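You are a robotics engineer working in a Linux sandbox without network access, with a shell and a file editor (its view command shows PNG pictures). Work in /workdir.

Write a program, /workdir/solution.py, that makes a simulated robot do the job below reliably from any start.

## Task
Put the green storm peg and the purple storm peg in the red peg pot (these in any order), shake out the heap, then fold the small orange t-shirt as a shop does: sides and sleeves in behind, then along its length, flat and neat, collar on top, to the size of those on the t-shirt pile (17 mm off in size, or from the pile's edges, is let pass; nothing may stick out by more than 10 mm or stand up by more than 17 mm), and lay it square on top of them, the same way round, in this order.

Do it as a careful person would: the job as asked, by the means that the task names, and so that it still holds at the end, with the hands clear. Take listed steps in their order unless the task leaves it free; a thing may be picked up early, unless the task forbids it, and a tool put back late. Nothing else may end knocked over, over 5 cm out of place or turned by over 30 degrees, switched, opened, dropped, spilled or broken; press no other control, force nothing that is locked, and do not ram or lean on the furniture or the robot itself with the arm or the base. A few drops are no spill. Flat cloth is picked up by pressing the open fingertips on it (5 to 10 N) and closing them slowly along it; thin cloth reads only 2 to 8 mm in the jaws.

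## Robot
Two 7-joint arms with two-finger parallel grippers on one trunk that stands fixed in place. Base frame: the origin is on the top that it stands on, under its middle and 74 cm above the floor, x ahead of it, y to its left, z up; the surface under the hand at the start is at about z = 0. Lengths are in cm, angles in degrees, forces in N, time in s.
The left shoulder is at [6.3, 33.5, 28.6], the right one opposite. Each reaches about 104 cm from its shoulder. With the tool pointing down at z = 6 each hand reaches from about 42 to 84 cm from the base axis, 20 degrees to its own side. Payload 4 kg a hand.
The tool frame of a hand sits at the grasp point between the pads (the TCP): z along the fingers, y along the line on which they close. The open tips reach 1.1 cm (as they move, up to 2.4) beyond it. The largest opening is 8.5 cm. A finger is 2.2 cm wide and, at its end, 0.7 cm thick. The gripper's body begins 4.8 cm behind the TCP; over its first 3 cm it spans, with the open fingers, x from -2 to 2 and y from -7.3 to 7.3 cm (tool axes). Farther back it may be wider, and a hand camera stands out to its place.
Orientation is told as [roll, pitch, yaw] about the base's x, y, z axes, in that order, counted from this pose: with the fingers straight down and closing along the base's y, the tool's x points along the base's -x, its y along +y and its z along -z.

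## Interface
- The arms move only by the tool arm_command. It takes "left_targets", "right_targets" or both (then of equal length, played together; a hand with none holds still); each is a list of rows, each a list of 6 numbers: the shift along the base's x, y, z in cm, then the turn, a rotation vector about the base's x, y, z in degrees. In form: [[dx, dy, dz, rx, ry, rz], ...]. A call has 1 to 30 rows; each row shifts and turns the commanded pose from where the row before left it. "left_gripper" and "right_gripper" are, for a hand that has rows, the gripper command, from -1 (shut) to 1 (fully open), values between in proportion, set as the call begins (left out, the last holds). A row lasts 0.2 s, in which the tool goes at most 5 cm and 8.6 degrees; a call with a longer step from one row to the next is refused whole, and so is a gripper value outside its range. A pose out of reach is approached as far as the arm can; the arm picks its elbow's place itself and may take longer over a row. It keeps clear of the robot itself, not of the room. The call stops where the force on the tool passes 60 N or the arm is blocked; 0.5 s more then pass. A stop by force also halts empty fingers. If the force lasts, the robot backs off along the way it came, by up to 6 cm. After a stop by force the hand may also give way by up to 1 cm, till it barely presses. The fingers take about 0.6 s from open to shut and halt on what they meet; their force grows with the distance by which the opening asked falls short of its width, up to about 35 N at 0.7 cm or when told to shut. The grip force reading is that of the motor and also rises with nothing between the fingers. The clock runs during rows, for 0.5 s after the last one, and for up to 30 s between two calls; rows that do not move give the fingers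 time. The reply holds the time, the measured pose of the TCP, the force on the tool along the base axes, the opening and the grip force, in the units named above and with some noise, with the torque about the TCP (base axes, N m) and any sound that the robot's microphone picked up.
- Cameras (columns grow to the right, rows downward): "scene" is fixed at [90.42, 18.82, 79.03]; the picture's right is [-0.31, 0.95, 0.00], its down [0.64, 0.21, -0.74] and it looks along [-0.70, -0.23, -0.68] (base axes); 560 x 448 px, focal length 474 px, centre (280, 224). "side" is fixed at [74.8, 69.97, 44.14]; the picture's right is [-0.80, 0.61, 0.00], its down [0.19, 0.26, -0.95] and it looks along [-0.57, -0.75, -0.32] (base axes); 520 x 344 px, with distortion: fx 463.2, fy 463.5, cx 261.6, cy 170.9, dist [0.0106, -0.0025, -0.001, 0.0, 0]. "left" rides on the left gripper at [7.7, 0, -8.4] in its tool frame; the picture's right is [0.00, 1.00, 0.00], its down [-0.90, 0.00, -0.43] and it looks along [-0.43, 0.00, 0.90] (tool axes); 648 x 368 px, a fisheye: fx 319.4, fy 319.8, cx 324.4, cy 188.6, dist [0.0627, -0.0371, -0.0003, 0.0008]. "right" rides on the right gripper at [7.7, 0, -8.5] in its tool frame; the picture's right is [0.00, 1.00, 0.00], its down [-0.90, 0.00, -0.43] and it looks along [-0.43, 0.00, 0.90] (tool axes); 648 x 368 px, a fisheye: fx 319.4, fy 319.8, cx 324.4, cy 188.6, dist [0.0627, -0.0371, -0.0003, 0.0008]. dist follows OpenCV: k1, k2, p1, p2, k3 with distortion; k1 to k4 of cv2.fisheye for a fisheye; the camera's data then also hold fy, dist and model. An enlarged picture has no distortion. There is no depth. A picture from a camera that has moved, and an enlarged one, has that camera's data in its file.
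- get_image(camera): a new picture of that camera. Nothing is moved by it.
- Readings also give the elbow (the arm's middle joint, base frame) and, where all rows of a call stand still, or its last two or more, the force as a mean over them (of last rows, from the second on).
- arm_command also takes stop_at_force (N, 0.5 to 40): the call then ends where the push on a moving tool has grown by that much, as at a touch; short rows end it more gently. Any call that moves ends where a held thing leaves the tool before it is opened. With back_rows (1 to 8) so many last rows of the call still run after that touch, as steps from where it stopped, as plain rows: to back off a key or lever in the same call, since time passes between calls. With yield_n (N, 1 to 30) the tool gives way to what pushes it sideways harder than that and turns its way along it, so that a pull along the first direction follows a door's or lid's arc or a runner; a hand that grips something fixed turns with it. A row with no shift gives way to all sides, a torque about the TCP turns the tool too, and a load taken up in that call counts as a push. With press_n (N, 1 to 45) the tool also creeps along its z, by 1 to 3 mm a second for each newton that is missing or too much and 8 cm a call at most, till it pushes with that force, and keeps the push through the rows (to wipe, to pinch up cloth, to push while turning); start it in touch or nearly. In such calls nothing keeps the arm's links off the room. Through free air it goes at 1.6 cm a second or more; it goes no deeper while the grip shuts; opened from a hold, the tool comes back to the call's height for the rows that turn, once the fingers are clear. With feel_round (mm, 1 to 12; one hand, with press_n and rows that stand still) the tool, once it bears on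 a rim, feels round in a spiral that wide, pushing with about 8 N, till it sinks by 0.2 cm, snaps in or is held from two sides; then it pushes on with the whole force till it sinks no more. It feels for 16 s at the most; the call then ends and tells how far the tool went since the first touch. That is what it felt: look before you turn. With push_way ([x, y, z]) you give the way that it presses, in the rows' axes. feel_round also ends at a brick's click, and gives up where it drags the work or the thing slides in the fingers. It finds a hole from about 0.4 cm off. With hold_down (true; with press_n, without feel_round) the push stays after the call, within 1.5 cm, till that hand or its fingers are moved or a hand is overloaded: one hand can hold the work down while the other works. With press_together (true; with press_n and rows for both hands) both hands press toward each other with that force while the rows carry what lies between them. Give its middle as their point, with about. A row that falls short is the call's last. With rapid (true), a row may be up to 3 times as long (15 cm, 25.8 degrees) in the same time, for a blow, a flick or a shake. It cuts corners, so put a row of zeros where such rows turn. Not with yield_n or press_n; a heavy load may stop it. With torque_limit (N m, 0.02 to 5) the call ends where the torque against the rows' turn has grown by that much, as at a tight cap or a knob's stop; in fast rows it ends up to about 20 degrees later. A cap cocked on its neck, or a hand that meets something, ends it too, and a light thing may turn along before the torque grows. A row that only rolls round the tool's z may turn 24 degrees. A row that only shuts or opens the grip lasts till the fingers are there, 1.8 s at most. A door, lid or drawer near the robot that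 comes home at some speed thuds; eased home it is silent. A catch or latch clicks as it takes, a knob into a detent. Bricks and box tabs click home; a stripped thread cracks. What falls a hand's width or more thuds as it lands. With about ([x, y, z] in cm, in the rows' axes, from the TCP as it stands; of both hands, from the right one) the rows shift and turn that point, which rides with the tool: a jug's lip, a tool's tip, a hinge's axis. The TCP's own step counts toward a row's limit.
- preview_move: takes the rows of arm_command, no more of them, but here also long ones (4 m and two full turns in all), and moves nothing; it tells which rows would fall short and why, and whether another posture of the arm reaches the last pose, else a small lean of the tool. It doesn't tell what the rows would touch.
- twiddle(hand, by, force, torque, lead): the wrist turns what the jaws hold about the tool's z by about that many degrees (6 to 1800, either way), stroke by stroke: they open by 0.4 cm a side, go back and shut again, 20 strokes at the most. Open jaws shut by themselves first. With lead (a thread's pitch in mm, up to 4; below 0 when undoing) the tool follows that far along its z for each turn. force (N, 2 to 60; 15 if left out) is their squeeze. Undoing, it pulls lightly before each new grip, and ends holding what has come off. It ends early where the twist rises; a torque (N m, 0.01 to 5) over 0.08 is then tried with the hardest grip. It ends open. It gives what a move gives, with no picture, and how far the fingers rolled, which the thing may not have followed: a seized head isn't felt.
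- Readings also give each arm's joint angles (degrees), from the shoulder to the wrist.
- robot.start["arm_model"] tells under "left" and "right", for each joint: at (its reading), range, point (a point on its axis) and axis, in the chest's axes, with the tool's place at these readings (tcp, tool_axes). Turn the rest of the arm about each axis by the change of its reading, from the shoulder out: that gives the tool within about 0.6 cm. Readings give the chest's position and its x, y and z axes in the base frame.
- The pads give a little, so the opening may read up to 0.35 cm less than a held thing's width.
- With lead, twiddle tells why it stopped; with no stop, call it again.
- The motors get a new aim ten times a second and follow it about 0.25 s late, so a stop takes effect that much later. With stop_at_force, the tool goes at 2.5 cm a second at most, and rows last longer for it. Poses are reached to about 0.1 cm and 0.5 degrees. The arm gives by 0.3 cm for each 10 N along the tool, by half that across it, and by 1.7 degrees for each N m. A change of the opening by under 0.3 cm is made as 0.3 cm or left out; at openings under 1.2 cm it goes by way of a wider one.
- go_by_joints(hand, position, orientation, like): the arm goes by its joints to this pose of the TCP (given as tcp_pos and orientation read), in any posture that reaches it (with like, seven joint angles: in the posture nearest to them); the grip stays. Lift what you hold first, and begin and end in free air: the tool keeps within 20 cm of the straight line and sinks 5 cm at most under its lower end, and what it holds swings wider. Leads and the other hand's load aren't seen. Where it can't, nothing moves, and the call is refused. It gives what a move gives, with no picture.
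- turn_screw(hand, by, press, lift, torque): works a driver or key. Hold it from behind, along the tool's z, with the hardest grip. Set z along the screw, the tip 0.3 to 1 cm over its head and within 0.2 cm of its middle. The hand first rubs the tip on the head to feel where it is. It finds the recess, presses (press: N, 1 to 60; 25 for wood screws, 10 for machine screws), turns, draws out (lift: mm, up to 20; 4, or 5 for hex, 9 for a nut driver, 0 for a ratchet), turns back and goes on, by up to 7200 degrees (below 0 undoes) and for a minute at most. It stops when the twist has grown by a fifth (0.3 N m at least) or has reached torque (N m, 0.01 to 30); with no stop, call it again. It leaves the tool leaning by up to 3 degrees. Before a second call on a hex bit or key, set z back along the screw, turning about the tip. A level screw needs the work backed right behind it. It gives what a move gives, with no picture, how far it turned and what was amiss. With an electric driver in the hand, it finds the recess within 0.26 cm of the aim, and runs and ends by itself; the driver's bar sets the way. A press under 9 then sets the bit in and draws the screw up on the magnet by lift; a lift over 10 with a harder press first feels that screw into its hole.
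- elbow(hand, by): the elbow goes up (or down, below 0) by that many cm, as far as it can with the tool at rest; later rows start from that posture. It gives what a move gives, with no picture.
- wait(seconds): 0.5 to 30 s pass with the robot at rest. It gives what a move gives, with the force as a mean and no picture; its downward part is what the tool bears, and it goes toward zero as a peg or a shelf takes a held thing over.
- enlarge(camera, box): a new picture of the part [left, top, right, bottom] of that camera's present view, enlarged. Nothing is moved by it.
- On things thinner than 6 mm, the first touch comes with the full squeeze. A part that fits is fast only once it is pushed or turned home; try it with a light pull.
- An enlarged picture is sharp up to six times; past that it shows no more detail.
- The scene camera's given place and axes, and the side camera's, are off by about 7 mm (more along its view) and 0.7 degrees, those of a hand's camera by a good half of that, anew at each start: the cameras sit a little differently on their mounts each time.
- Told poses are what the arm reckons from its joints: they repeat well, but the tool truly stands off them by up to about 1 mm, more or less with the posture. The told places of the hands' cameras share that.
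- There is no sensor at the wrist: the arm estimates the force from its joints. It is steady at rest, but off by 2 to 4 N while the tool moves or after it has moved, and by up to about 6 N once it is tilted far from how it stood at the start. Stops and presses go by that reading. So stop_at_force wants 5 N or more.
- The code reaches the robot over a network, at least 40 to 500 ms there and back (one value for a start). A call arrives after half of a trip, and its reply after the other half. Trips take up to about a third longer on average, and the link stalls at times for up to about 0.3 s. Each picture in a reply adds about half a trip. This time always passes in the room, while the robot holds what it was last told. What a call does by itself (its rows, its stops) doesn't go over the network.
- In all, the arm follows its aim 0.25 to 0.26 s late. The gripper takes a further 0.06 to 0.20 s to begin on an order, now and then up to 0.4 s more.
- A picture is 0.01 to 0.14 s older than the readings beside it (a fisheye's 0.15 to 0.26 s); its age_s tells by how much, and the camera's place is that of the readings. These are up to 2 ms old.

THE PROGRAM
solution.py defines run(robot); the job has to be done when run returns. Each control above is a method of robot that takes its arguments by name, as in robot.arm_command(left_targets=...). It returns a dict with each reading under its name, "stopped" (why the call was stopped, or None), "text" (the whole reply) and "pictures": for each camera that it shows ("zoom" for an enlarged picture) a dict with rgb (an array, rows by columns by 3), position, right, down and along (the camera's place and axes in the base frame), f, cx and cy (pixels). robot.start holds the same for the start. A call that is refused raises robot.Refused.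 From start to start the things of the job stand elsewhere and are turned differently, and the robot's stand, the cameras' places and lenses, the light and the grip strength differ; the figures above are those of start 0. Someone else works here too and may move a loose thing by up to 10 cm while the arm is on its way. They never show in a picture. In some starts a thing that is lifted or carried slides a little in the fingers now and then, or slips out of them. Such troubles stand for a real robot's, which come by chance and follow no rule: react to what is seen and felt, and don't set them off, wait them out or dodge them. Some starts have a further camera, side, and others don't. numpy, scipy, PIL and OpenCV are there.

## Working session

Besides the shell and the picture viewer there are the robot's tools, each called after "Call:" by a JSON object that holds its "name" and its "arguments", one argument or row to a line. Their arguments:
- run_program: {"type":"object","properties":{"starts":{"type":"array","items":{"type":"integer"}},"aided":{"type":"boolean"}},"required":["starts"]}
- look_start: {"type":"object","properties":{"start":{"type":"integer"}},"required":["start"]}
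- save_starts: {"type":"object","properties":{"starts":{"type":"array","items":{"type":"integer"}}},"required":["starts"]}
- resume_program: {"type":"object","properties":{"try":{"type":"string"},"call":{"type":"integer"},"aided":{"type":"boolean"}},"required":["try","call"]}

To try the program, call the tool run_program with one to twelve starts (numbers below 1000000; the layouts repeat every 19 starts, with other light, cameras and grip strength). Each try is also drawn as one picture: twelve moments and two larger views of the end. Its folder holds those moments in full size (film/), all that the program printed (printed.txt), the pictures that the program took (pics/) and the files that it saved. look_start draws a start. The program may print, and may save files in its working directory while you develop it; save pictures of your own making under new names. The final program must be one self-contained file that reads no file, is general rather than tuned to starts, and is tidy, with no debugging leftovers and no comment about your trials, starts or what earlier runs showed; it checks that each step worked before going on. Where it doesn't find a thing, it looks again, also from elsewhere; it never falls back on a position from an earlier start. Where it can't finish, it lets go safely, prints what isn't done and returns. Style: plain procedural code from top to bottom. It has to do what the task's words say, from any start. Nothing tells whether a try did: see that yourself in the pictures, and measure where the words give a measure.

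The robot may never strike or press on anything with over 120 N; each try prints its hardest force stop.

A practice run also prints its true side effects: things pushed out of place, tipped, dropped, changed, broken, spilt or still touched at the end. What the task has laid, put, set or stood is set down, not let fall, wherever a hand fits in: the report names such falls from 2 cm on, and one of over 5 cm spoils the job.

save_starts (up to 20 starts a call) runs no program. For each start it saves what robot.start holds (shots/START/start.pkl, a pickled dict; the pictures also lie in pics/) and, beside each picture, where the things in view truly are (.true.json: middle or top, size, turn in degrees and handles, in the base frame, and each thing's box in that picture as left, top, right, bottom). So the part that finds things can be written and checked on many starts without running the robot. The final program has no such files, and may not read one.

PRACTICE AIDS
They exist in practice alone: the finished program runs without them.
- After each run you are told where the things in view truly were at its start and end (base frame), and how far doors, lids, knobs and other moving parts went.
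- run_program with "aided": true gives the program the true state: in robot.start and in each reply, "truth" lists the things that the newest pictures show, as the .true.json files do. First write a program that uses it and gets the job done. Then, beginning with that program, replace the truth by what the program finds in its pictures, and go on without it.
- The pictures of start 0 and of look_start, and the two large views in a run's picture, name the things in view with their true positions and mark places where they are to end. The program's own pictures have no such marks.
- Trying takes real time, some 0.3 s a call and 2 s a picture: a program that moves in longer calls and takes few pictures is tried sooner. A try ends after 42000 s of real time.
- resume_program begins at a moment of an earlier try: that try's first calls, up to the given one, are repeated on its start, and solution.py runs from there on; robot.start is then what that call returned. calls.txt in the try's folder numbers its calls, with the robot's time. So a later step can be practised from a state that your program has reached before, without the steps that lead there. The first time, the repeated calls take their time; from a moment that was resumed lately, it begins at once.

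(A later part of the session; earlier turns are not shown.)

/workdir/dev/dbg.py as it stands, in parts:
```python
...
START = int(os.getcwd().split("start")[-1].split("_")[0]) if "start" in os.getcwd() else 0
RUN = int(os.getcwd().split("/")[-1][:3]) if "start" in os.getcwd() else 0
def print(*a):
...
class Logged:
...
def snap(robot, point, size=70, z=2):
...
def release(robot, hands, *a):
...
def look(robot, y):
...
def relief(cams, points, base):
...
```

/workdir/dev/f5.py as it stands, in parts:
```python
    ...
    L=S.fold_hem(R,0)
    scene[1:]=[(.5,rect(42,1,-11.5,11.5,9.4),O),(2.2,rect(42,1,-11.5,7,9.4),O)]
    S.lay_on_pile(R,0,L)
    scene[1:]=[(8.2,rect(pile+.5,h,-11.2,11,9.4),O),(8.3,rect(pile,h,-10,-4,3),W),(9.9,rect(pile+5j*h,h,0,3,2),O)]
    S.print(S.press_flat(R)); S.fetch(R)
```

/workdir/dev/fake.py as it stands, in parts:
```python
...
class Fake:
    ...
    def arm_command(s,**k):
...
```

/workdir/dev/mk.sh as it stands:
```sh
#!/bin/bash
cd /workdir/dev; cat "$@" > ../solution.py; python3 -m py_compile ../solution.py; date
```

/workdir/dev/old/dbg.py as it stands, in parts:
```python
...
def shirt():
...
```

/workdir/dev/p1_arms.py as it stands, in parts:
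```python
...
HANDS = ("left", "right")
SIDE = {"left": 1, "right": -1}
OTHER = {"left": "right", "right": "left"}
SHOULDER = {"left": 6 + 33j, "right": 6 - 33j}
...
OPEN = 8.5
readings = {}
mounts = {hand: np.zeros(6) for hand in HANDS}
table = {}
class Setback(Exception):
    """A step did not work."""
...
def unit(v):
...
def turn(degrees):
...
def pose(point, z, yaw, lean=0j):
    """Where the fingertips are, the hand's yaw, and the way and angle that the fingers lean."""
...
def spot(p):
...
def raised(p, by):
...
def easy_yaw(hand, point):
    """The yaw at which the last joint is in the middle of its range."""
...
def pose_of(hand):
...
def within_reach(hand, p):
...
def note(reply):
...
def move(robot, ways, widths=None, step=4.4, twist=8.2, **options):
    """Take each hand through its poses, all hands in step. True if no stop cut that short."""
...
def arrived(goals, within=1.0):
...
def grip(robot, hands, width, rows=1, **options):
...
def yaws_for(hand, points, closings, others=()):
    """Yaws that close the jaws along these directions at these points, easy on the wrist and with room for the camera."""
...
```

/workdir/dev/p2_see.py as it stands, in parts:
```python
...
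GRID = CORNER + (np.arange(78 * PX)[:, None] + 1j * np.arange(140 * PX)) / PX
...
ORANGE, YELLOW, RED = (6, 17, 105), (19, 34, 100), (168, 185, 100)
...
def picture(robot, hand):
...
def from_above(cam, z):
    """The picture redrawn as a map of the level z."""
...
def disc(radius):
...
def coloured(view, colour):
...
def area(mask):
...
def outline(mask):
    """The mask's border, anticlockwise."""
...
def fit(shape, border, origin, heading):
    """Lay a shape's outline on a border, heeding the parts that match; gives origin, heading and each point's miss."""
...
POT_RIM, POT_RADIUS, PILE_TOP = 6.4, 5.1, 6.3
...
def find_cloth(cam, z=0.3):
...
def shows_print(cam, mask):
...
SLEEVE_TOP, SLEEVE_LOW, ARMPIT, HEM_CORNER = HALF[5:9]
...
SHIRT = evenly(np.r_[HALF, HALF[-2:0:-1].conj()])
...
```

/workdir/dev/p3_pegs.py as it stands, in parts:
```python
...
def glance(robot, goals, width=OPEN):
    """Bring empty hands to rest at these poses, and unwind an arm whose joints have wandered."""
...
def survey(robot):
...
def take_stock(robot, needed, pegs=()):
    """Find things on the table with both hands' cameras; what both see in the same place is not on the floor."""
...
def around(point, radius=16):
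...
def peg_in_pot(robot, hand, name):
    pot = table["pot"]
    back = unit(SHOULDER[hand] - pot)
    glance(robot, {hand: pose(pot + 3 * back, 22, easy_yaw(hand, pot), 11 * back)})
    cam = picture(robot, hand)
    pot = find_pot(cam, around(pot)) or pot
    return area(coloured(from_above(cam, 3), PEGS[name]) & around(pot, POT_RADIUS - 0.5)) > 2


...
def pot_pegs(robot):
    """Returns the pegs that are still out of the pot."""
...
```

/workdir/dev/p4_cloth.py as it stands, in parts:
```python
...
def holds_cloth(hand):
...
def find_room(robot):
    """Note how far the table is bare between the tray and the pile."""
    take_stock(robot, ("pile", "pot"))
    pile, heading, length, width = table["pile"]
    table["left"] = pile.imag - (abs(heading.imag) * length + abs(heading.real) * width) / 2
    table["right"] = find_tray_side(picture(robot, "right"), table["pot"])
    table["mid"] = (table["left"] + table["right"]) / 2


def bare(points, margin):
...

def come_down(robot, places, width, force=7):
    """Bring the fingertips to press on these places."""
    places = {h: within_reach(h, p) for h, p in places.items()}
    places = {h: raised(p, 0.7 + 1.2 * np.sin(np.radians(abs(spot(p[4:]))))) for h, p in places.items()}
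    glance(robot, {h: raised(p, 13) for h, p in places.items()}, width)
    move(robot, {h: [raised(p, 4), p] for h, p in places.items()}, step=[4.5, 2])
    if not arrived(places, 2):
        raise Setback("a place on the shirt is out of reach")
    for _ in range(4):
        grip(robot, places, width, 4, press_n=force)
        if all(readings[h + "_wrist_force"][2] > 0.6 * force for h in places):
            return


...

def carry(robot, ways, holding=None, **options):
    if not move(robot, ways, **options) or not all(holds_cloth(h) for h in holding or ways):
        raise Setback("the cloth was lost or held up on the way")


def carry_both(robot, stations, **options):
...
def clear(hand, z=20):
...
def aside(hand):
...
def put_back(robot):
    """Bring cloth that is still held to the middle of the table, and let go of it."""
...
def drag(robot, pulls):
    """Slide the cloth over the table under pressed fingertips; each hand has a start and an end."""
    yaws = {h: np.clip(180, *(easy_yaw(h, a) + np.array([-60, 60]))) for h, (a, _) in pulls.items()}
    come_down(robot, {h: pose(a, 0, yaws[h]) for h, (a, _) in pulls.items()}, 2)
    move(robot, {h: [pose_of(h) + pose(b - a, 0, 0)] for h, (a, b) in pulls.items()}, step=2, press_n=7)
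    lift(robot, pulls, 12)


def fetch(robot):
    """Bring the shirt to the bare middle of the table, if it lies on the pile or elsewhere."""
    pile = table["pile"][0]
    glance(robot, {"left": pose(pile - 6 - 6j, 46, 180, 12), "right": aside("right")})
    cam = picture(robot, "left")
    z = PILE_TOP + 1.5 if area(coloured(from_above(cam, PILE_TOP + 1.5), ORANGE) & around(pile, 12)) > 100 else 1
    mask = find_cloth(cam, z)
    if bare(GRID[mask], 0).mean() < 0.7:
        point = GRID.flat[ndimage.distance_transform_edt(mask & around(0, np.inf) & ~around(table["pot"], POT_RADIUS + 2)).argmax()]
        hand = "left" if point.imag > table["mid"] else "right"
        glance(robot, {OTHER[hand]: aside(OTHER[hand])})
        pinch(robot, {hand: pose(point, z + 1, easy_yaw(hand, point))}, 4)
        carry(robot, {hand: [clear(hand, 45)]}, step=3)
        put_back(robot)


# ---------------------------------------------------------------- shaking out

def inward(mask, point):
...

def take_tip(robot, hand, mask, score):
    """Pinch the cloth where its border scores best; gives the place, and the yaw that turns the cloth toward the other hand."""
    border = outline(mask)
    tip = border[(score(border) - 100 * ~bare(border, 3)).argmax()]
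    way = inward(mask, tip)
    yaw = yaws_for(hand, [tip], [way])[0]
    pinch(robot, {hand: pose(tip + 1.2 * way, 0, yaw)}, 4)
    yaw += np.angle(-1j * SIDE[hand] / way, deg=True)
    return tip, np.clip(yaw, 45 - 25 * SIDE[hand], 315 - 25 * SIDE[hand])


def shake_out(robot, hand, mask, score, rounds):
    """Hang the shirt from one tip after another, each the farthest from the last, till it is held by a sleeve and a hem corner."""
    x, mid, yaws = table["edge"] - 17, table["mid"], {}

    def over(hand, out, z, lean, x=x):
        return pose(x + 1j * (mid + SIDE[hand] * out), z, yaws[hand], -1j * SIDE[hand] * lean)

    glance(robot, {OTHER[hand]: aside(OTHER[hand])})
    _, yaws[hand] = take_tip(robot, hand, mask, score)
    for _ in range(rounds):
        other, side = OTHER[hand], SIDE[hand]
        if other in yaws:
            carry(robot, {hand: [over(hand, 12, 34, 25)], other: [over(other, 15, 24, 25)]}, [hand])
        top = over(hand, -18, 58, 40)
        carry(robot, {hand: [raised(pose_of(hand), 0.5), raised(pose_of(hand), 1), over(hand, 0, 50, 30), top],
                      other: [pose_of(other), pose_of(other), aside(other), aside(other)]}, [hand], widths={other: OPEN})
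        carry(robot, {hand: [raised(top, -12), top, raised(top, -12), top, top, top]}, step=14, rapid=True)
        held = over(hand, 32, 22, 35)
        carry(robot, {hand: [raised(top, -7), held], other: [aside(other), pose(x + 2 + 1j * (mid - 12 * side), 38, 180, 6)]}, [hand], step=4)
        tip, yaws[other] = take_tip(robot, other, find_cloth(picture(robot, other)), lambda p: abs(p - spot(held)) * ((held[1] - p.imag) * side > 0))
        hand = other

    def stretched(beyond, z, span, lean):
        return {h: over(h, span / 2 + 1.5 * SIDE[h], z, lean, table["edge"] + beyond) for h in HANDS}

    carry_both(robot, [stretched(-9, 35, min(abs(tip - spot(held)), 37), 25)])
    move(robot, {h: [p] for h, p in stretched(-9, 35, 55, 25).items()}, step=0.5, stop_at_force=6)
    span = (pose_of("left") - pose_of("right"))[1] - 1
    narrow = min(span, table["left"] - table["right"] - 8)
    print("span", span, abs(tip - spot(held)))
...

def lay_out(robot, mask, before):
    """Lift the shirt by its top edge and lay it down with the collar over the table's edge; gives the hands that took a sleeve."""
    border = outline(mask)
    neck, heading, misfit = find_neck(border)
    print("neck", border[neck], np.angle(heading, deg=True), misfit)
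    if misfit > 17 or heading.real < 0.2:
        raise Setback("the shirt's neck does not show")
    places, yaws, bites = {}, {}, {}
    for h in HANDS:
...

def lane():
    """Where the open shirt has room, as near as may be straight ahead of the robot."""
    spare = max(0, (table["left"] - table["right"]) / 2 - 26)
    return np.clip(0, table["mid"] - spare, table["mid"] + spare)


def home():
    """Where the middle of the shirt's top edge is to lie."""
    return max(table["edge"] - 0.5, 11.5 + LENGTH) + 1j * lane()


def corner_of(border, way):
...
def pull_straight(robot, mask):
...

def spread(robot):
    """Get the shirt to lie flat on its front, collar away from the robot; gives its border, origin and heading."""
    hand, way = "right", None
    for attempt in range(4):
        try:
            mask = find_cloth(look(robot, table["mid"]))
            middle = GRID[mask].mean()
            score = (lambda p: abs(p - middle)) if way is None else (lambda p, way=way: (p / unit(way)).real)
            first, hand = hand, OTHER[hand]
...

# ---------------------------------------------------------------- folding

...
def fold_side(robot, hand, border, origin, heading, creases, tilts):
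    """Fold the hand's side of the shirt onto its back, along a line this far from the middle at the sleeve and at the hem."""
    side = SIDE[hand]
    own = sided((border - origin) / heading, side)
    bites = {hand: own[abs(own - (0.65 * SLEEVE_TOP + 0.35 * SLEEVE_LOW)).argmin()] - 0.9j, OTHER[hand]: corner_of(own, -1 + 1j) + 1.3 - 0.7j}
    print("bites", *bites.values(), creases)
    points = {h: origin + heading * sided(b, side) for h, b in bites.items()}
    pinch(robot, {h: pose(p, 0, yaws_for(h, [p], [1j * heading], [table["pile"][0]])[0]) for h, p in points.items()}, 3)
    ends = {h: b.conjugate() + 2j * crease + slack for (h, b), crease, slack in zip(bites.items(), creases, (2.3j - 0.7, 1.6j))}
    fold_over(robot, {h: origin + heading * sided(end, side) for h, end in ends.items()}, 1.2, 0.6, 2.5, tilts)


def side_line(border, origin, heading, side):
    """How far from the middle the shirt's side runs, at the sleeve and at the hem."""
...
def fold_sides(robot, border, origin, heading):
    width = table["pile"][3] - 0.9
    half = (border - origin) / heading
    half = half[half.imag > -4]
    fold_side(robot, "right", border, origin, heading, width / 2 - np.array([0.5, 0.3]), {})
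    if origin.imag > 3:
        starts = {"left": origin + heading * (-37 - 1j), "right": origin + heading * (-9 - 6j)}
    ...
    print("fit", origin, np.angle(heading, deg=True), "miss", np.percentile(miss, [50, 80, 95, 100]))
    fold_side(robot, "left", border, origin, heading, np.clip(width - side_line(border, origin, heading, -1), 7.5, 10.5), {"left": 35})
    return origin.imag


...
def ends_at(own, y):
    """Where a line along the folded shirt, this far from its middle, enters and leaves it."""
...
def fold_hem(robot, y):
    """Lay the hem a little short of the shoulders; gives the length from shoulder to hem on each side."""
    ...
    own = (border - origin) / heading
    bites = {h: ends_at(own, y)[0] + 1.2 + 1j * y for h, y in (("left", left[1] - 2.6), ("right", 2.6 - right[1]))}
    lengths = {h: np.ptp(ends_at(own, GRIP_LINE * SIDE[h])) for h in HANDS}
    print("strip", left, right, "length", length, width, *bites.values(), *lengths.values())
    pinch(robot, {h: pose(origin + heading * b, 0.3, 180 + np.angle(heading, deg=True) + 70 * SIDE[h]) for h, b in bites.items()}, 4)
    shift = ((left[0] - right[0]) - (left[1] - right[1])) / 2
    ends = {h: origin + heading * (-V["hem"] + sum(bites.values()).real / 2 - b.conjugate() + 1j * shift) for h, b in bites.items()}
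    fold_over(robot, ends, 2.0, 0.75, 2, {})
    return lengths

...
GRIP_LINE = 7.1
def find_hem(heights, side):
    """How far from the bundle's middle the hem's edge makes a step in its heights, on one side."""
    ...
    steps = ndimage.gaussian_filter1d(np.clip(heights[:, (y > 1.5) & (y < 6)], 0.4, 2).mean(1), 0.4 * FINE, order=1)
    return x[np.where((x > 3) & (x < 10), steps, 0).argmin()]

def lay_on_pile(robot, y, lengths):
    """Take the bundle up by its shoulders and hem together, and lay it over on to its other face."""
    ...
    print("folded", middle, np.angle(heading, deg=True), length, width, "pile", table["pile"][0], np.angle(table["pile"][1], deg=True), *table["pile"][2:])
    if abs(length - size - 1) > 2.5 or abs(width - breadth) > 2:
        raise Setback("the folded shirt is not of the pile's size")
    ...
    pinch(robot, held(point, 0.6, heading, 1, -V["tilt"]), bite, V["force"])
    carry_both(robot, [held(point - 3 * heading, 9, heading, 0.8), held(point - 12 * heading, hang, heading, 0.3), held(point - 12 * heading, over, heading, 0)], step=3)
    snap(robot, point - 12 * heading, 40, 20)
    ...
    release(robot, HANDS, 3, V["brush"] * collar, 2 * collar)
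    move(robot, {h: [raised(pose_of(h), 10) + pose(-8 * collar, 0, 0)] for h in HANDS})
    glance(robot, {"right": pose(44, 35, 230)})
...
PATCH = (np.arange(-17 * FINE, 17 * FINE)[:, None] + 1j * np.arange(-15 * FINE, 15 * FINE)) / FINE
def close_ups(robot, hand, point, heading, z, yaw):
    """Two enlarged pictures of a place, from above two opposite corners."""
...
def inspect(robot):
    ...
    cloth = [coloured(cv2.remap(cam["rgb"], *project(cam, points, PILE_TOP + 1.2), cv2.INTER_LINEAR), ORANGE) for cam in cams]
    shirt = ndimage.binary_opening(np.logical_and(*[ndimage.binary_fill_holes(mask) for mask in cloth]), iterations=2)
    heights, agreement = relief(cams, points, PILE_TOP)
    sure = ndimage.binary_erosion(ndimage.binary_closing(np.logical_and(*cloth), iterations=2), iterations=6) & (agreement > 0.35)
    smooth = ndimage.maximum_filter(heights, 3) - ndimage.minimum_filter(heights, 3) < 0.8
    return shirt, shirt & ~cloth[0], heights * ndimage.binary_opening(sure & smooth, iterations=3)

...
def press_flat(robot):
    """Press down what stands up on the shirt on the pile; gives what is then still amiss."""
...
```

View /tmp/a.png

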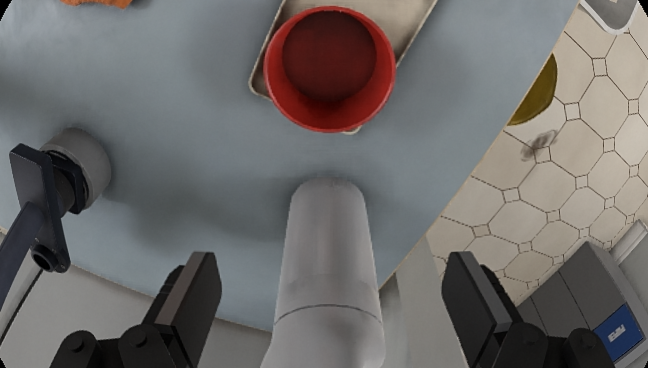

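```bash
cd /workdir/dev; python3 - <<'E'
s=open('p3_pegs.py').read()
s=s.replace('''    back = unit(SHOULDER[hand] - pot)
    glance(robot, {hand: pose(pot + 3 * back, 22, easy_yaw(hand, pot), 11 * back)})
''','''    glance(robot, {hand: pose(pot, 22, easy_yaw(hand, pot), 6 * unit(SHOULDER[hand] - pot))})
''')
open('p3_pegs.py','w').write(s)

s=open('p4_cloth.py').read()
def sub(a,b):
    global s
    assert s.count(a)==1,(s.count(a),a)
    s=s.replace(a,b)
def between(a,b,new):
    global s
    i,j=s.index(a),s.index(b); assert i<j
    s=s[:i]+new+s[j:]

sub('''    take_stock(robot, ("pile", "pot"))
''','''    take_stock(robot, ("pot",))
''')
between('def come_down','def carry(','''def come_down(robot, places, widths, force=7):
    """Bring the fingertips to press on these places."""
    places = {h: within_reach(h, p) for h, p in places.items()}
    places = {h: raised(p, 0.7 + 1.2 * np.sin(np.radians(abs(spot(p[4:]))))) for h, p in places.items()}
    glance(robot, {h: raised(p, 13) for h, p in places.items()}, max(widths.values()))
    move(robot, {h: [raised(p, 4), p] for h, p in places.items()}, widths, step=[4.5, 2])
    if not arrived(places, 2):
        raise Setback("a place on the shirt is out of reach")
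    for _ in range(4):
        note(robot.arm_command(**{h + "_targets": [[0.0] * 6] * 4 for h in places}, press_n=force))
        if all(readings[h + "_wrist_force"][2] > 0.6 * force for h in places):
            return


def pinch(robot, places, width, force=7):
    """Gather cloth from under the fingertips, set so far apart: one width, or one for each hand."""
    widths = dict(zip(places, np.broadcast_to(width, len(places))))
    for wider in (0, 1.5):
        come_down(robot, places, {h: widths[h] + wider for h in places}, force)
        grip(robot, places, 0, 2, press_n=force)
        places = {h: p for h, p in places.items() if not holds_cloth(h)}
        if not places:
            return
        print("missed", *places)
    raise Setback("a pinch missed the cloth")


''')
sub('''for h, (a, _) in pulls.items()}, 2)''','''for h, (a, _) in pulls.items()}, dict.fromkeys(pulls, 2))''')
between('def fetch(robot)','# ---------------------------------------------------------------- shaking out','')
between('def take_tip','def lay_out','''def take_tip(robot, hand, mask, score):
    """Pinch the cloth where its border scores best; gives the place, and the yaw that turns the cloth toward the other hand."""
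    border = outline(mask)
    border = border[bare(border, 3) & (abs(border - SHOULDER[hand]) > 19)]
    if not border.size:
        raise Setback("no tip of the shirt lies free")
    tip = border[score(border).argmax()]
    way = inward(mask, tip)
    yaw = yaws_for(hand, [tip], [way])[0]
    pinch(robot, {hand: pose(tip + 1.2 * way, 0, yaw)}, 4)
    yaw += np.angle(-1j * SIDE[hand] / way, deg=True)
    return tip, np.clip(yaw, 45 - 25 * SIDE[hand], 315 - 25 * SIDE[hand])


def take_hold(robot, hand, way):
    """Pinch the shirt's farthest tip, along a way if one is given; on the pile, its left shoulder. Gives the hand and its yaw."""
    pile, collar = table["pile"][:2]
    cam = look(robot, table["mid"])
    on_pile = ndimage.binary_erosion(coloured(from_above(cam, PILE_TOP + 1.5), ORANGE) & around(pile, 13), disc(2.5))
    if area(on_pile) > 60:
        point = min(GRID[on_pile], key=lambda p: abs(p - pile - collar * (9 - 8j)))
        glance(robot, {"right": aside("right")})
        pinch(robot, {"left": pose(point, PILE_TOP + 2, easy_yaw("left", point))}, 3)
        carry(robot, {"left": [clear("left", 30), pose(point + 10 - 8j, 45, 180)]}, step=3)
        return "left", 180
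    mask = find_cloth(cam)
    glance(robot, {OTHER[hand]: aside(OTHER[hand])})
    return hand, take_tip(robot, hand, mask, lambda p: (p / way).real if way else abs(p - GRID[mask].mean()))[1]


def shake_out(robot, hand, yaw):
    """Hang the shirt from one tip after another, each the farthest from the last, till it is held by a sleeve and a hem corner."""
    x, mid, yaws = table["edge"] - 17, table["mid"], {hand: yaw}

    def over(hand, out, z, lean, x=x):
        return pose(x + 1j * (mid + SIDE[hand] * out), z, yaws[hand], -1j * SIDE[hand] * lean)

    def stretched(beyond, z, span, lean):
        return {h: over(h, span / 2 + 1.5 * SIDE[h], z, lean, table["edge"] + beyond) for h in HANDS}

    for tips in range(2, 8):
        other, side = OTHER[hand], SIDE[hand]
        if other in yaws:
            carry(robot, {hand: [over(hand, 12, 34, 25)], other: [over(other, 15, 24, 25)]}, [hand])
        top = over(hand, -18, 58, 40)
        carry(robot, {hand: [raised(pose_of(hand), 0.5), raised(pose_of(hand), 1), over(hand, 0, 50, 30), top],
                      other: [pose_of(other), pose_of(other), aside(other), aside(other)]}, [hand], widths={other: OPEN})
        carry(robot, {hand: [raised(top, -12), top, raised(top, -12), top, top, top]}, step=14, rapid=True)
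        held = over(hand, 32, 22, 35)
        carry(robot, {hand: [raised(top, -7), held], other: [aside(other), pose(x + 2 + 1j * (mid - 12 * side), 38, 180, 6)]}, [hand], step=4)
        tip, yaws[other] = take_tip(robot, other, find_cloth(picture(robot, other)), lambda p: abs(p - spot(held)) * ((held[1] - p.imag) * side > 0))
        hand = other
        if tips > 3:
            carry_both(robot, [stretched(-9, 35, min(abs(tip - spot(held)), 37), 25)])
            move(robot, {h: [p] for h, p in stretched(-9, 35, 55, 25).items()}, step=0.5, stop_at_force=6)
            span = (pose_of("left") - pose_of("right"))[1] - 1
            print("span", span, abs(tip - spot(held)), tips)
            if span > abs(SLEEVE_TOP - HEM_CORNER.conjugate()) - 1.4:
                break
    narrow = min(span, table["left"] - table["right"] - 8)
    carry_both(robot, [stretched(3, 35, span, 20), stretched(3, 14, span, 20), stretched(-12, 7, narrow, 5), stretched(-33.5, 2, narrow, -8)], step=3.5)
    release(robot, HANDS)


''')
between('def lane()','def home()','''def lane():
    """Where the open shirt has room, clear of the tray and as near as may be straight ahead of the robot."""
    return max(min(0, table["left"] - 26), table["right"] + 26.5)


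''')
between('def spread(robot)','# ---------------------------------------------------------------- folding','''def spread(robot, hand, way):
    """Get the shirt to lie flat on its front, collar away from the robot; gives its border, origin and heading."""
    for attempt in range(6):
        try:
            find_room(robot)
            first = take_hold(robot, hand, way)
            # A tip on the hand's own side leads to the same face up again, one on the other side to the other face.
            hand = OTHER[hand]
            way = 0.5 * (-1) ** (attempt // 2) + 1j * SIDE[hand]
            shake_out(robot, *first)
            mask = find_cloth(look(robot, table["mid"]))
            sleeves = HANDS
            for _ in range(4):
                sleeves = lay_out(robot, mask, sleeves)
                pull_straight(robot, find_cloth(look(robot, lane())))
                cam = look(robot, lane())
                mask = find_cloth(cam)
                if shows_print(cam, mask):
                    way = -1 - 0.6j * SIDE[hand]
                    raise Setback("the shirt lies on its back")
                border = outline(mask)
                origin, heading, miss = fit(SHIRT, border, border.mean() - SHIRT.mean(), 1)
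                print("fit", origin, np.angle(heading, deg=True), "area", area(mask), "miss", np.percentile(miss, [50, 80, 95, 100]))
                if area(mask) > 1400 and np.percentile(miss, 95) < 1.8:
                    return border, origin, heading
        except Setback as trouble:
            print("Trying again:", trouble)
            put_back(robot)
    raise Setback("the shirt would not lie flat")


''')
sub('''    bites = {hand: own[abs(own - (0.65 * SLEEVE_TOP + 0.35 * SLEEVE_LOW)).argmin()] - 0.9j, OTHER[hand]: corner_of(own, -1 + 1j) + 1.3 - 0.7j}
''','''    cuff = own[abs(own - (0.65 * SLEEVE_TOP + 0.35 * SLEEVE_LOW)).argmin()] - 0.9j
    room = (table[hand] - (origin + heading * cuff.real).imag) * side - 4.3  # keeps the fingers off the tray and the pile
    bites = {hand: cuff.real + 1j * min(cuff.imag, room), OTHER[hand]: corner_of(own, -1 + 1j) + 1.3 - 0.7j}
''')
sub('''    width = table["pile"][3] - 0.9
''','''    widths = table["pile"][3] - np.array([1.0, 1.7])  # narrower at the hem, which is to lie hidden
''')
sub('''width / 2 - np.array([0.5, 0.3]), {})''','''widths / 2 - [0.5, 0.3], {})''')
sub('''np.clip(width - side_line(border, origin, heading, -1), 7.5, 10.5)''','''np.clip(widths - side_line(border, origin, heading, -1), 7, 10.5)''')
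sub('''ends_at(own, y)[0] + 1.2 + 1j * y for h, y in (("left", left[1] - 2.6), ("right", 2.6 - right[1]))}''','''ends_at(own, y)[0] + V["depth"] + 1j * y for h, y in (("left", left[1] - 2.3), ("right", 2.3 - right[1]))}''')
sub('''    pinch(robot, {h: pose(origin + heading * b, 0.3, 180 + np.angle(heading, deg=True) + 70 * SIDE[h]) for h, b in bites.items()}, 4)
''','''    # The lean brings the outer finger down to the table, where it gathers the lowest layer too.
    pinch(robot, {h: pose(origin + heading * b, 0.3, 180 + np.angle(heading, deg=True) + 70 * SIDE[h], 5 * heading * turn(-20 * SIDE[h]))
                  for h, b in bites.items()}, 2 * V["depth"] + 1.6, 9)
''')
sub('''(-V["hem"] + sum(bites''','''(-V["hem"] - V["depth"] + 1.2 + sum(bites''')
sub('''np.where((x > 3) & (x < 10), steps, 0)''','''np.where((x > 2) & (x < 9.5), steps, 0)''')
between('    if abs(length - size - 1) > 2.5','    carry_both(robot, [held(point - 3 * heading','''    if abs(length - size - 2) > 2.5 or abs(width - breadth) > 2:
        raise Setback("the folded shirt is not of the pile's size")
    own = (outline(find_cloth(cam, 0.4)) - middle) / heading
    shoulders = np.mean([ends_at(own, GRIP_LINE * SIDE[h])[1] for h in HANDS])
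    heights, _ = relief(close_ups(robot, "right", middle, heading, 2, 180), middle + heading * PATCH, 0)
    # The inner finger gathers the hem, and the outer one the shoulder that lies under it.
    hems = np.array([find_hem(heights, SIDE[h]) for h in HANDS])
    bite = np.clip(shoulders - V["outer"] - hems.mean() + V["take"], 5.5, 7.8)
    start = hems.mean() - V["take"] + bite / 2
    widths = np.clip(2 * (start - hems + V["take"]), bite - 1.2, bite + 2)
    hang = (np.mean(list(lengths.values())) - shoulders + start - V["take"]) / 2 - 1
    print("ends", shoulders, "hem", hems, "by lengths", *[2 * ends_at(own, GRIP_LINE * SIDE[h])[0] + lengths[h] - shoulders for h in HANDS], "widths", widths, "start", start)

    def held(point, z, way, lean=0):
        return {h: pose(point + 1j * way * GRIP_LINE * SIDE[h], z, 270 + np.angle(way, deg=True), (lean + 15j * (h == "right")) * way) for h in HANDS}

    glance(robot, {"right": pose(36 - 12j, 30, 250), "left": pose(36 + 16j, 30, 230)})
    point, over = middle + heading * start, PILE_TOP + hang + 6
    pinch(robot, held(point, 0.6, heading, -V["tilt"]), widths, V["force"])
''')
between('    carry_both(robot, [held(point - 3 * heading','    move(robot, {h: [raised(pose_of(h), 10) + pose(-8','''    carry_both(robot, [held(point - 3 * heading, 9, heading), held(point - 12 * heading, hang, heading), held(point - 12 * heading, over, heading)], step=3)
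    snap(robot, point - 12 * heading, 40, 20)
    end = pile + collar * (hang - size / 2 + V["past"])
    far = end - collar * (hang + V["early"])
    lean = np.clip(1.8 * ((end + collar * (6 + 1j * GRIP_LINE)).real - 21), -20, 0)  # keeps the right wrist off the left arm
    print("hang", hang, "end", end, "lean", lean)
    carry_both(robot, [held(far, over, -collar), held(far, over - 5, -collar)], step=3)
    carry_both(robot, [held(end - 10 * collar, PILE_TOP + 12.5, -collar), held(end - 3 * collar, PILE_TOP + 5, -collar, lean / 2),
                       held(end, PILE_TOP + V["low"], -collar, lean)], step=2)
    release(robot, HANDS, 3, V["brush"] * collar, 2 * collar)
''')
sub('''    shirt = ndimage.binary_opening(np.logical_and(*[ndimage.binary_fill_holes(mask) for mask in cloth]), iterations=2)
''','''    shirt = ndimage.binary_opening(np.logical_and(*cloth), iterations=2)
    enclosed = np.logical_and(*[np.maximum.accumulate(shirt[:, ::way], axis=1)[:, ::way] for way in (1, -1)])
''')
sub('''    return shirt, shirt & ~cloth[0], heights''','''    return shirt, ndimage.binary_opening(enclosed & ~cloth[0] & (PATCH.real < 3), iterations=5), heights''')
open('p4_cloth.py','w').write(s)
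E
cat > r_all.py <<'E'


BASE = dict(hem=13, take=2.5, outer=0.9, tilt=4, force=10, past=-0.4, early=1, low=1.6, brush=6, depth=1.3, attempts=2, always=True)
V = dict(BASE, **(BYRUN[RUN] if RUN in BYRUN else VARIANTS[START // 19 % len(VARIANTS)]))


def shelve_shirt(robot):
    """Gives what is amiss at the end."""
    hand, way = "right", 0
    for attempt in range(V["attempts"]):
        try:
            lying = spread(robot, hand, way)
            print("STATE", repr(table), repr({h: m.round(3).tolist() for h, m in mounts.items()}))
            y = fold_sides(robot, *lying)
            lay_on_pile(robot, y, fold_hem(robot, y))
            faults = press_flat(robot)
        except (Setback, robot.Refused) as trouble:
            faults = [str(trouble)]
            put_back(robot)
        print("RESULT", faults)
        if not faults and not V["always"] or readings["time_s"] > 650:
            break
        hand, way = "left", 0.5 + 1j
    return faults


def run(robot):
    robot = Logged(robot)
    note(robot.start)
    print(V)
    survey(robot)
    print("left out", pot_pegs(robot))
    print("END", shelve_shirt(robot))
E
cat > var.py <<'E'
VARIANTS = [dict(), dict(depth=1.9), dict(hem=12, outer=0.6, brush=5.5), dict(hem=12, outer=0.6, brush=5.5, depth=1.9)]
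BYRUN = {}
E
./mk.sh p1_arms.py p2_see.py p3_pegs.py p4_cloth.py dbg.py var.py r_all.py
sed -i 's/S.fetch(R)/S.print(S.take_hold(R,"right",1))/; s/rect(42,1,-11.5,11.5,9.4)/rect(42,1,-12.2,12.2,9.4)/; s/rect(42,1,-11.5,7,9.4)/rect(42,1,-12.2,6,9.4)/; s/rect(pile,h,-10,-4,3)/rect(pile,h,-11,-4,3)/' f5.py; python3 f5.py; grep -v -E "^[0-9]+ " log.txt | cut -c1-250; grep -E "short" log.txt | cut -c1-250; python3 -m pyflakes ../solution.py 2>&1 | head
```

```text
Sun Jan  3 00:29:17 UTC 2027
side 1 [9.1 9.1 9.3 9.3 9.3 9.3 9.1]
side -1 [9.1 9.1 9.3 9.3 9.3 9.3 9.1]
strip [9.2 9.3] [9.2 9.3] length 43.6 18.6 (-42.5+7j) (-42.5-7j) 43.8 43.8
folded (41.9-0j) 0.0 24.4 19.4 pile (28.4+48.6j) -177.0 22.5 18.7
ends 12.4 hem [6.3 6.1] by lengths 7.0 7.0 widths [7.6 8. ] start 7.6
hang 17.3 end (22.8+48.3j) lean -6.9
JUDGE beyond [-1.2  0.6  0.2  0.1] size [-0.6  0.2] skew 0.0 out [0. 0. 0.] notch 0.0 collar [11.2 11.2 11.2 11.2 11.2 11.2 11.2 11.2 11.2 11.2 11.2 11.2 11.2] top 3.7 1.9 print 42.8 (-7.7-0.1j)
JUDGE beyond [-1.2  0.6  0.2  0.1] size [-0.6  0.2] skew 0.0 out [0. 0. 0.] notch 0.0 collar [11.2 11.2 11.2 11.2 11.2 11.2 11.2 11.2 11.2 11.2 11.2 11.2 11.2] top 3.7 1.9 print 42.8 (-7.7-0.1j)
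JUDGE beyond [-1.   0.6  0.2  0.1] size [-0.5  0.2] skew 0.0 out [0. 0. 0.] notch 0.1 collar [11.1 11.1 11.2 11.1 11.1 11.1 11.1 11.1 11.1 11.1 11.1 11.1 11.1] top 3.7 1.9 print 42.8 (-7.7-0.1j)
JUDGE beyond [-1.2  0.6  0.2  0.1] size [-0.6  0.2] skew 0.0 out [0. 0. 0.] notch 0.0 collar [11.2 11.2 11.2 11.2 11.2 11.2 11.2 11.2 11.2 11.2 11.2 11.2 11.2] top 3.7 1.9 print 42.8 (-7.7-0.1j)
['something stands up']
('left', 180)
side 1 [9.1 9.1 9.3 9.3 9.3 9.3 9.1]
side -1 [9.1 9.1 9.3 9.3 9.3 9.3 9.1]
strip [9.2 9.3] [9.2 9.3] length 43.6 18.6 (-42.5+7j) (-42.5-7j) 43.8 43.8
folded (41.9-0j) 0.0 24.4 19.4 pile (35.6+48.9j) 160.0 22.5 18.7
ends 12.4 hem [6.3 6.1] by lengths 7.0 7.0 widths [7.6 8. ] start 7.6
hang 17.3 end (30.3+50.8j) lean 0.0
JUDGE beyond [-1.   0.5 -0.   0.3] size [-0.6  0.2] skew 0.0 out [0. 0. 0.] notch 0.0 collar [11.2 11.2 11.2 11.2 11.2 11.2 11.2 11.2 11.2 11.2 11.2 11.2 11.2] top 3.6 1.9 print 43.0 (-7.7-0.1j)
JUDGE beyond [-1.   0.5 -0.   0.3] size [-0.6  0.2] skew 0.0 out [0. 0. 0.] notch 0.0 collar [11.2 11.2 11.2 11.2 11.2 11.2 11.2 11.2 11.2 11.2 11.2 11.2 11.2] top 3.6 1.9 print 42.8 (-7.7-0.1j)
JUDGE beyond [-1.   0.5 -0.   0.3] size [-0.6  0.2] skew 0.0 out [0. 0. 0.] notch 0.0 collar [11.2 11.2 11.2 11.2 11.2 11.2 11.2 11.2 11.2 11.2 11.2 11.2 11.2] top 3.6 1.9 print 43.0 (-7.7-0.1j)
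JUDGE beyond [-1.   0.5 -0.   0.3] size [-0.6  0.2] skew 0.0 out [0. 0. 0.] notch 0.0 collar [11.2 11.2 11.2 11.2 11.2 11.2 11.2 11.2 11.2 11.2 11.2 11.2 11.2] top 3.6 1.9 print 42.9 (-7.7-0.1j)
['something stands up']
('left', 180)
side 1 [9.1 9.1 9.3 9.3 9.3 9.3 9.1]
side -1 [9.1 9.1 9.3 9.3 9.3 9.3 9.1]
strip [9.2 9.3] [9.2 9.3] length 43.6 18.6 (-42.5+7j) (-42.5-7j) 43.8 43.8
folded (41.9-0j) 0.0 24.4 19.4 pile (30.6+52.9j) -148.0 22.5 18.7
ends 12.4 hem [6.3 6.1] by lengths 7.0 7.0 widths [7.6 8. ] start 7.6
hang 17.3 end (25.8+49.9j) lean 0.0
JUDGE beyond [-1.   0.5  0.4 -0.1] size [-0.6  0.2] skew 0.0 out [0. 0. 0.] notch 0.0 collar [11.2 11.2 11.2 11.2 11.2 11.2 11.2 11.2 11.2 11.2 11.2 11.2 11.2] top 3.6 1.9 print 42.8 (-7.7-0.1j)
JUDGE beyond [-1.   0.5  0.4 -0.1] size [-0.6  0.2] skew 0.0 out [0. 0. 0.] notch 0.0 collar [11.2 11.2 11.2 11.2 11.2 11.2 11.2 11.2 11.2 11.2 11.2 11.2 11.2] top 3.6 1.9 print 42.8 (-7.7-0.1j)
JUDGE beyond [-1.   0.5  0.4 -0.1] size [-0.6  0.2] skew 0.0 out [0. 0. 0.] notch 0.0 collar [11.2 11.2 11.2 11.2 11.2 11.2 11.2 11.2 11.2 11.2 11.2 11.2 11.2] top 3.6 1.9 print 42.8 (-7.7-0.1j)
JUDGE beyond [-1.   0.5  0.4 -0.1] size [-0.6  0.2] skew 0.0 out [0. 0. 0.] notch 0.0 collar [11.2 11.2 11.2 11.2 11.2 11.2 11.2 11.2 11.2 11.2 11.2 11.2 11.2] top 3.6 1.9 print 42.8 (-7.7-0.1j)
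['something stands up']
('left', 180)
python3.13: No module named pyflakes
```

```bash
cd /workdir/dev; python3 - <<'E'
s=open('p4_cloth.py').read()
def sub(a,b):
    global s
    assert s.count(a)==1,(s.count(a),a)
    s=s.replace(a,b)
sub('''    take_stock(robot, ("pot",))
''','''    with suppress(Setback):  # the shirt may cover it
        take_stock(robot, ("pot",))
''')
sub('''    bites = {h: ends_at(own, y)[0] + V["depth"] + 1j * y for h, y in (("left", left[1] - 2.3), ("right", 2.3 - right[1]))}
''','''    lines = (left[1] - right[1]) / 2 + np.array([1, -1]) * max(6.2, (left[1] + right[1]) / 2 - 2.4)
    bites = {h: ends_at(own, y)[0] + V["depth"] + 1j * y for h, y in zip(HANDS, lines)}
''')
sub('''    start = hems.mean() - V["take"] + bite / 2
    widths = np.clip(2 * (start - hems + V["take"]), bite - 1.2, bite + 2)
''','''    start = min(hems.mean() + bite / 2, hems.min() + OPEN / 2) - V["take"]
    widths = np.maximum(2 * (start - hems + V["take"]), bite - 1.2)
''')
open('p4_cloth.py','w').write(s)
E
./mk.sh p1_arms.py p2_see.py p3_pegs.py p4_cloth.py dbg.py var.py r_all.py; python3 f5.py; grep -E "^(ends|strip)|short" log.txt | cut -c1-250
cat > names.py <<'E'
"""undefined / unused names in a file"""
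import ast,sys,builtins,symtable
src=open(sys.argv[1]).read(); tree=ast.parse(src); top=symtable.symtable(src,'f','exec')
defined={s.get_name() for s in top.get_symbols() if s.is_assigned() or s.is_imported() or s.is_namespace()}
used=set()
def walk(t):
    for s in t.get_symbols():
        n=s.get_name()
        if s.is_referenced() and (s.is_global() or t is top):
            used.add(n)
            if n not in defined and not hasattr(builtins,n): print('undefined',n,t.get_name())
    for c in t.get_children(): walk(c)
walk(top); print('unused',defined-used)
for f in ast.walk(tree):
    if isinstance(f,ast.FunctionDef):
        st={n.id for n in ast.walk(f) if isinstance(n,ast.Name) and isinstance(n.ctx,ast.Store)}|{a.arg for a in f.args.args}
        ld={n.id for n in ast.walk(f) if isinstance(n,ast.Name) and isinstance(n.ctx,ast.Load)}
        if st-ld-{'_'}: print('unused local',f.name,st-ld-{'_'})
E
python3 names.py ../solution.py
```

```text
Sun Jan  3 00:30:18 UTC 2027
strip [9.2 9.3] [9.2 9.3] length 43.6 18.6 (-42.5+6.9j) (-42.5-6.9j) 43.8 43.8
ends 12.4 hem [6.3 6.1] by lengths 7.0 7.0 widths [7.6 8. ] start 7.6
strip [9.2 9.3] [9.2 9.3] length 43.6 18.6 (-42.5+6.9j) (-42.5-6.9j) 43.8 43.8
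ends 12.4 hem [6.3 6.1] by lengths 7.0 7.0 widths [7.6 8. ] start 7.6
strip [9.2 9.3] [9.2 9.3] length 43.6 18.6 (-42.5+6.9j) (-42.5-6.9j) 43.8 43.8
ends 12.4 hem [6.3 6.1] by lengths 7.0 7.0 widths [7.6 8. ] start 7.6
unused {'traceback', 'peek', 'ARMPIT', 'run'}
unused local shelve_shirt {'attempt'}
```

```bash
cd /workdir; ls; ls runs | tail -15; wc -l solution.py dev/*.py
```

```text
__pycache__
dev
pics
runs
shots
solution.py
start0
v
018_start525
018_start547
019_start570
019_start573
019_start578
019_start582
019_start594
019_start596
019_start598
019_start603
019_start610
019_start618
019_start624
019_start626
020_start578
  1182 solution.py
   585 dev/_b.py
   145 dev/base.py
   145 dev/base0.py
    57 dev/dbg.py
    30 dev/dbg0.py
    26 dev/e1.py
    56 dev/e2.py
   127 dev/e3.py
     5 dev/f1.py
    29 dev/f2.py
    18 dev/f3.py
    16 dev/f4.py
    34 dev/f5.py
    42 dev/fake.py
    23 dev/fin.py
    44 dev/kin.py
     9 dev/lg.py
    17 dev/mont.py
    18 dev/names.py
   170 dev/p1_arms.py
   240 dev/p2_see.py
   175 dev/p3_pegs.py
   505 dev/p4_cloth.py
    33 dev/r_all.py
    17 dev/r_pegs.py
    28 dev/r_probe.py
    22 dev/r_t.py
    43 dev/rel.py
    20 dev/res.py
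    21 dev/rv.py
    12 dev/sm.py
     3 dev/st.py
     8 dev/t1.py
     6 dev/t10.py
    12 dev/t11.py
    15 dev/t12.py
    56 dev/t2.py
     7 dev/t3.py
    16 dev/t4.py
    20 dev/t5.py
    15 dev/t6.py
    13 dev/t7.py
    21 dev/t8.py
    17 dev/t9.py
    20 dev/top0.py
    13 dev/tr.py
     7 dev/util.py
     2 dev/var.py
    17 dev/views.py
    43 dev/vis.py
    28 dev/vw.py
  4233 total
```

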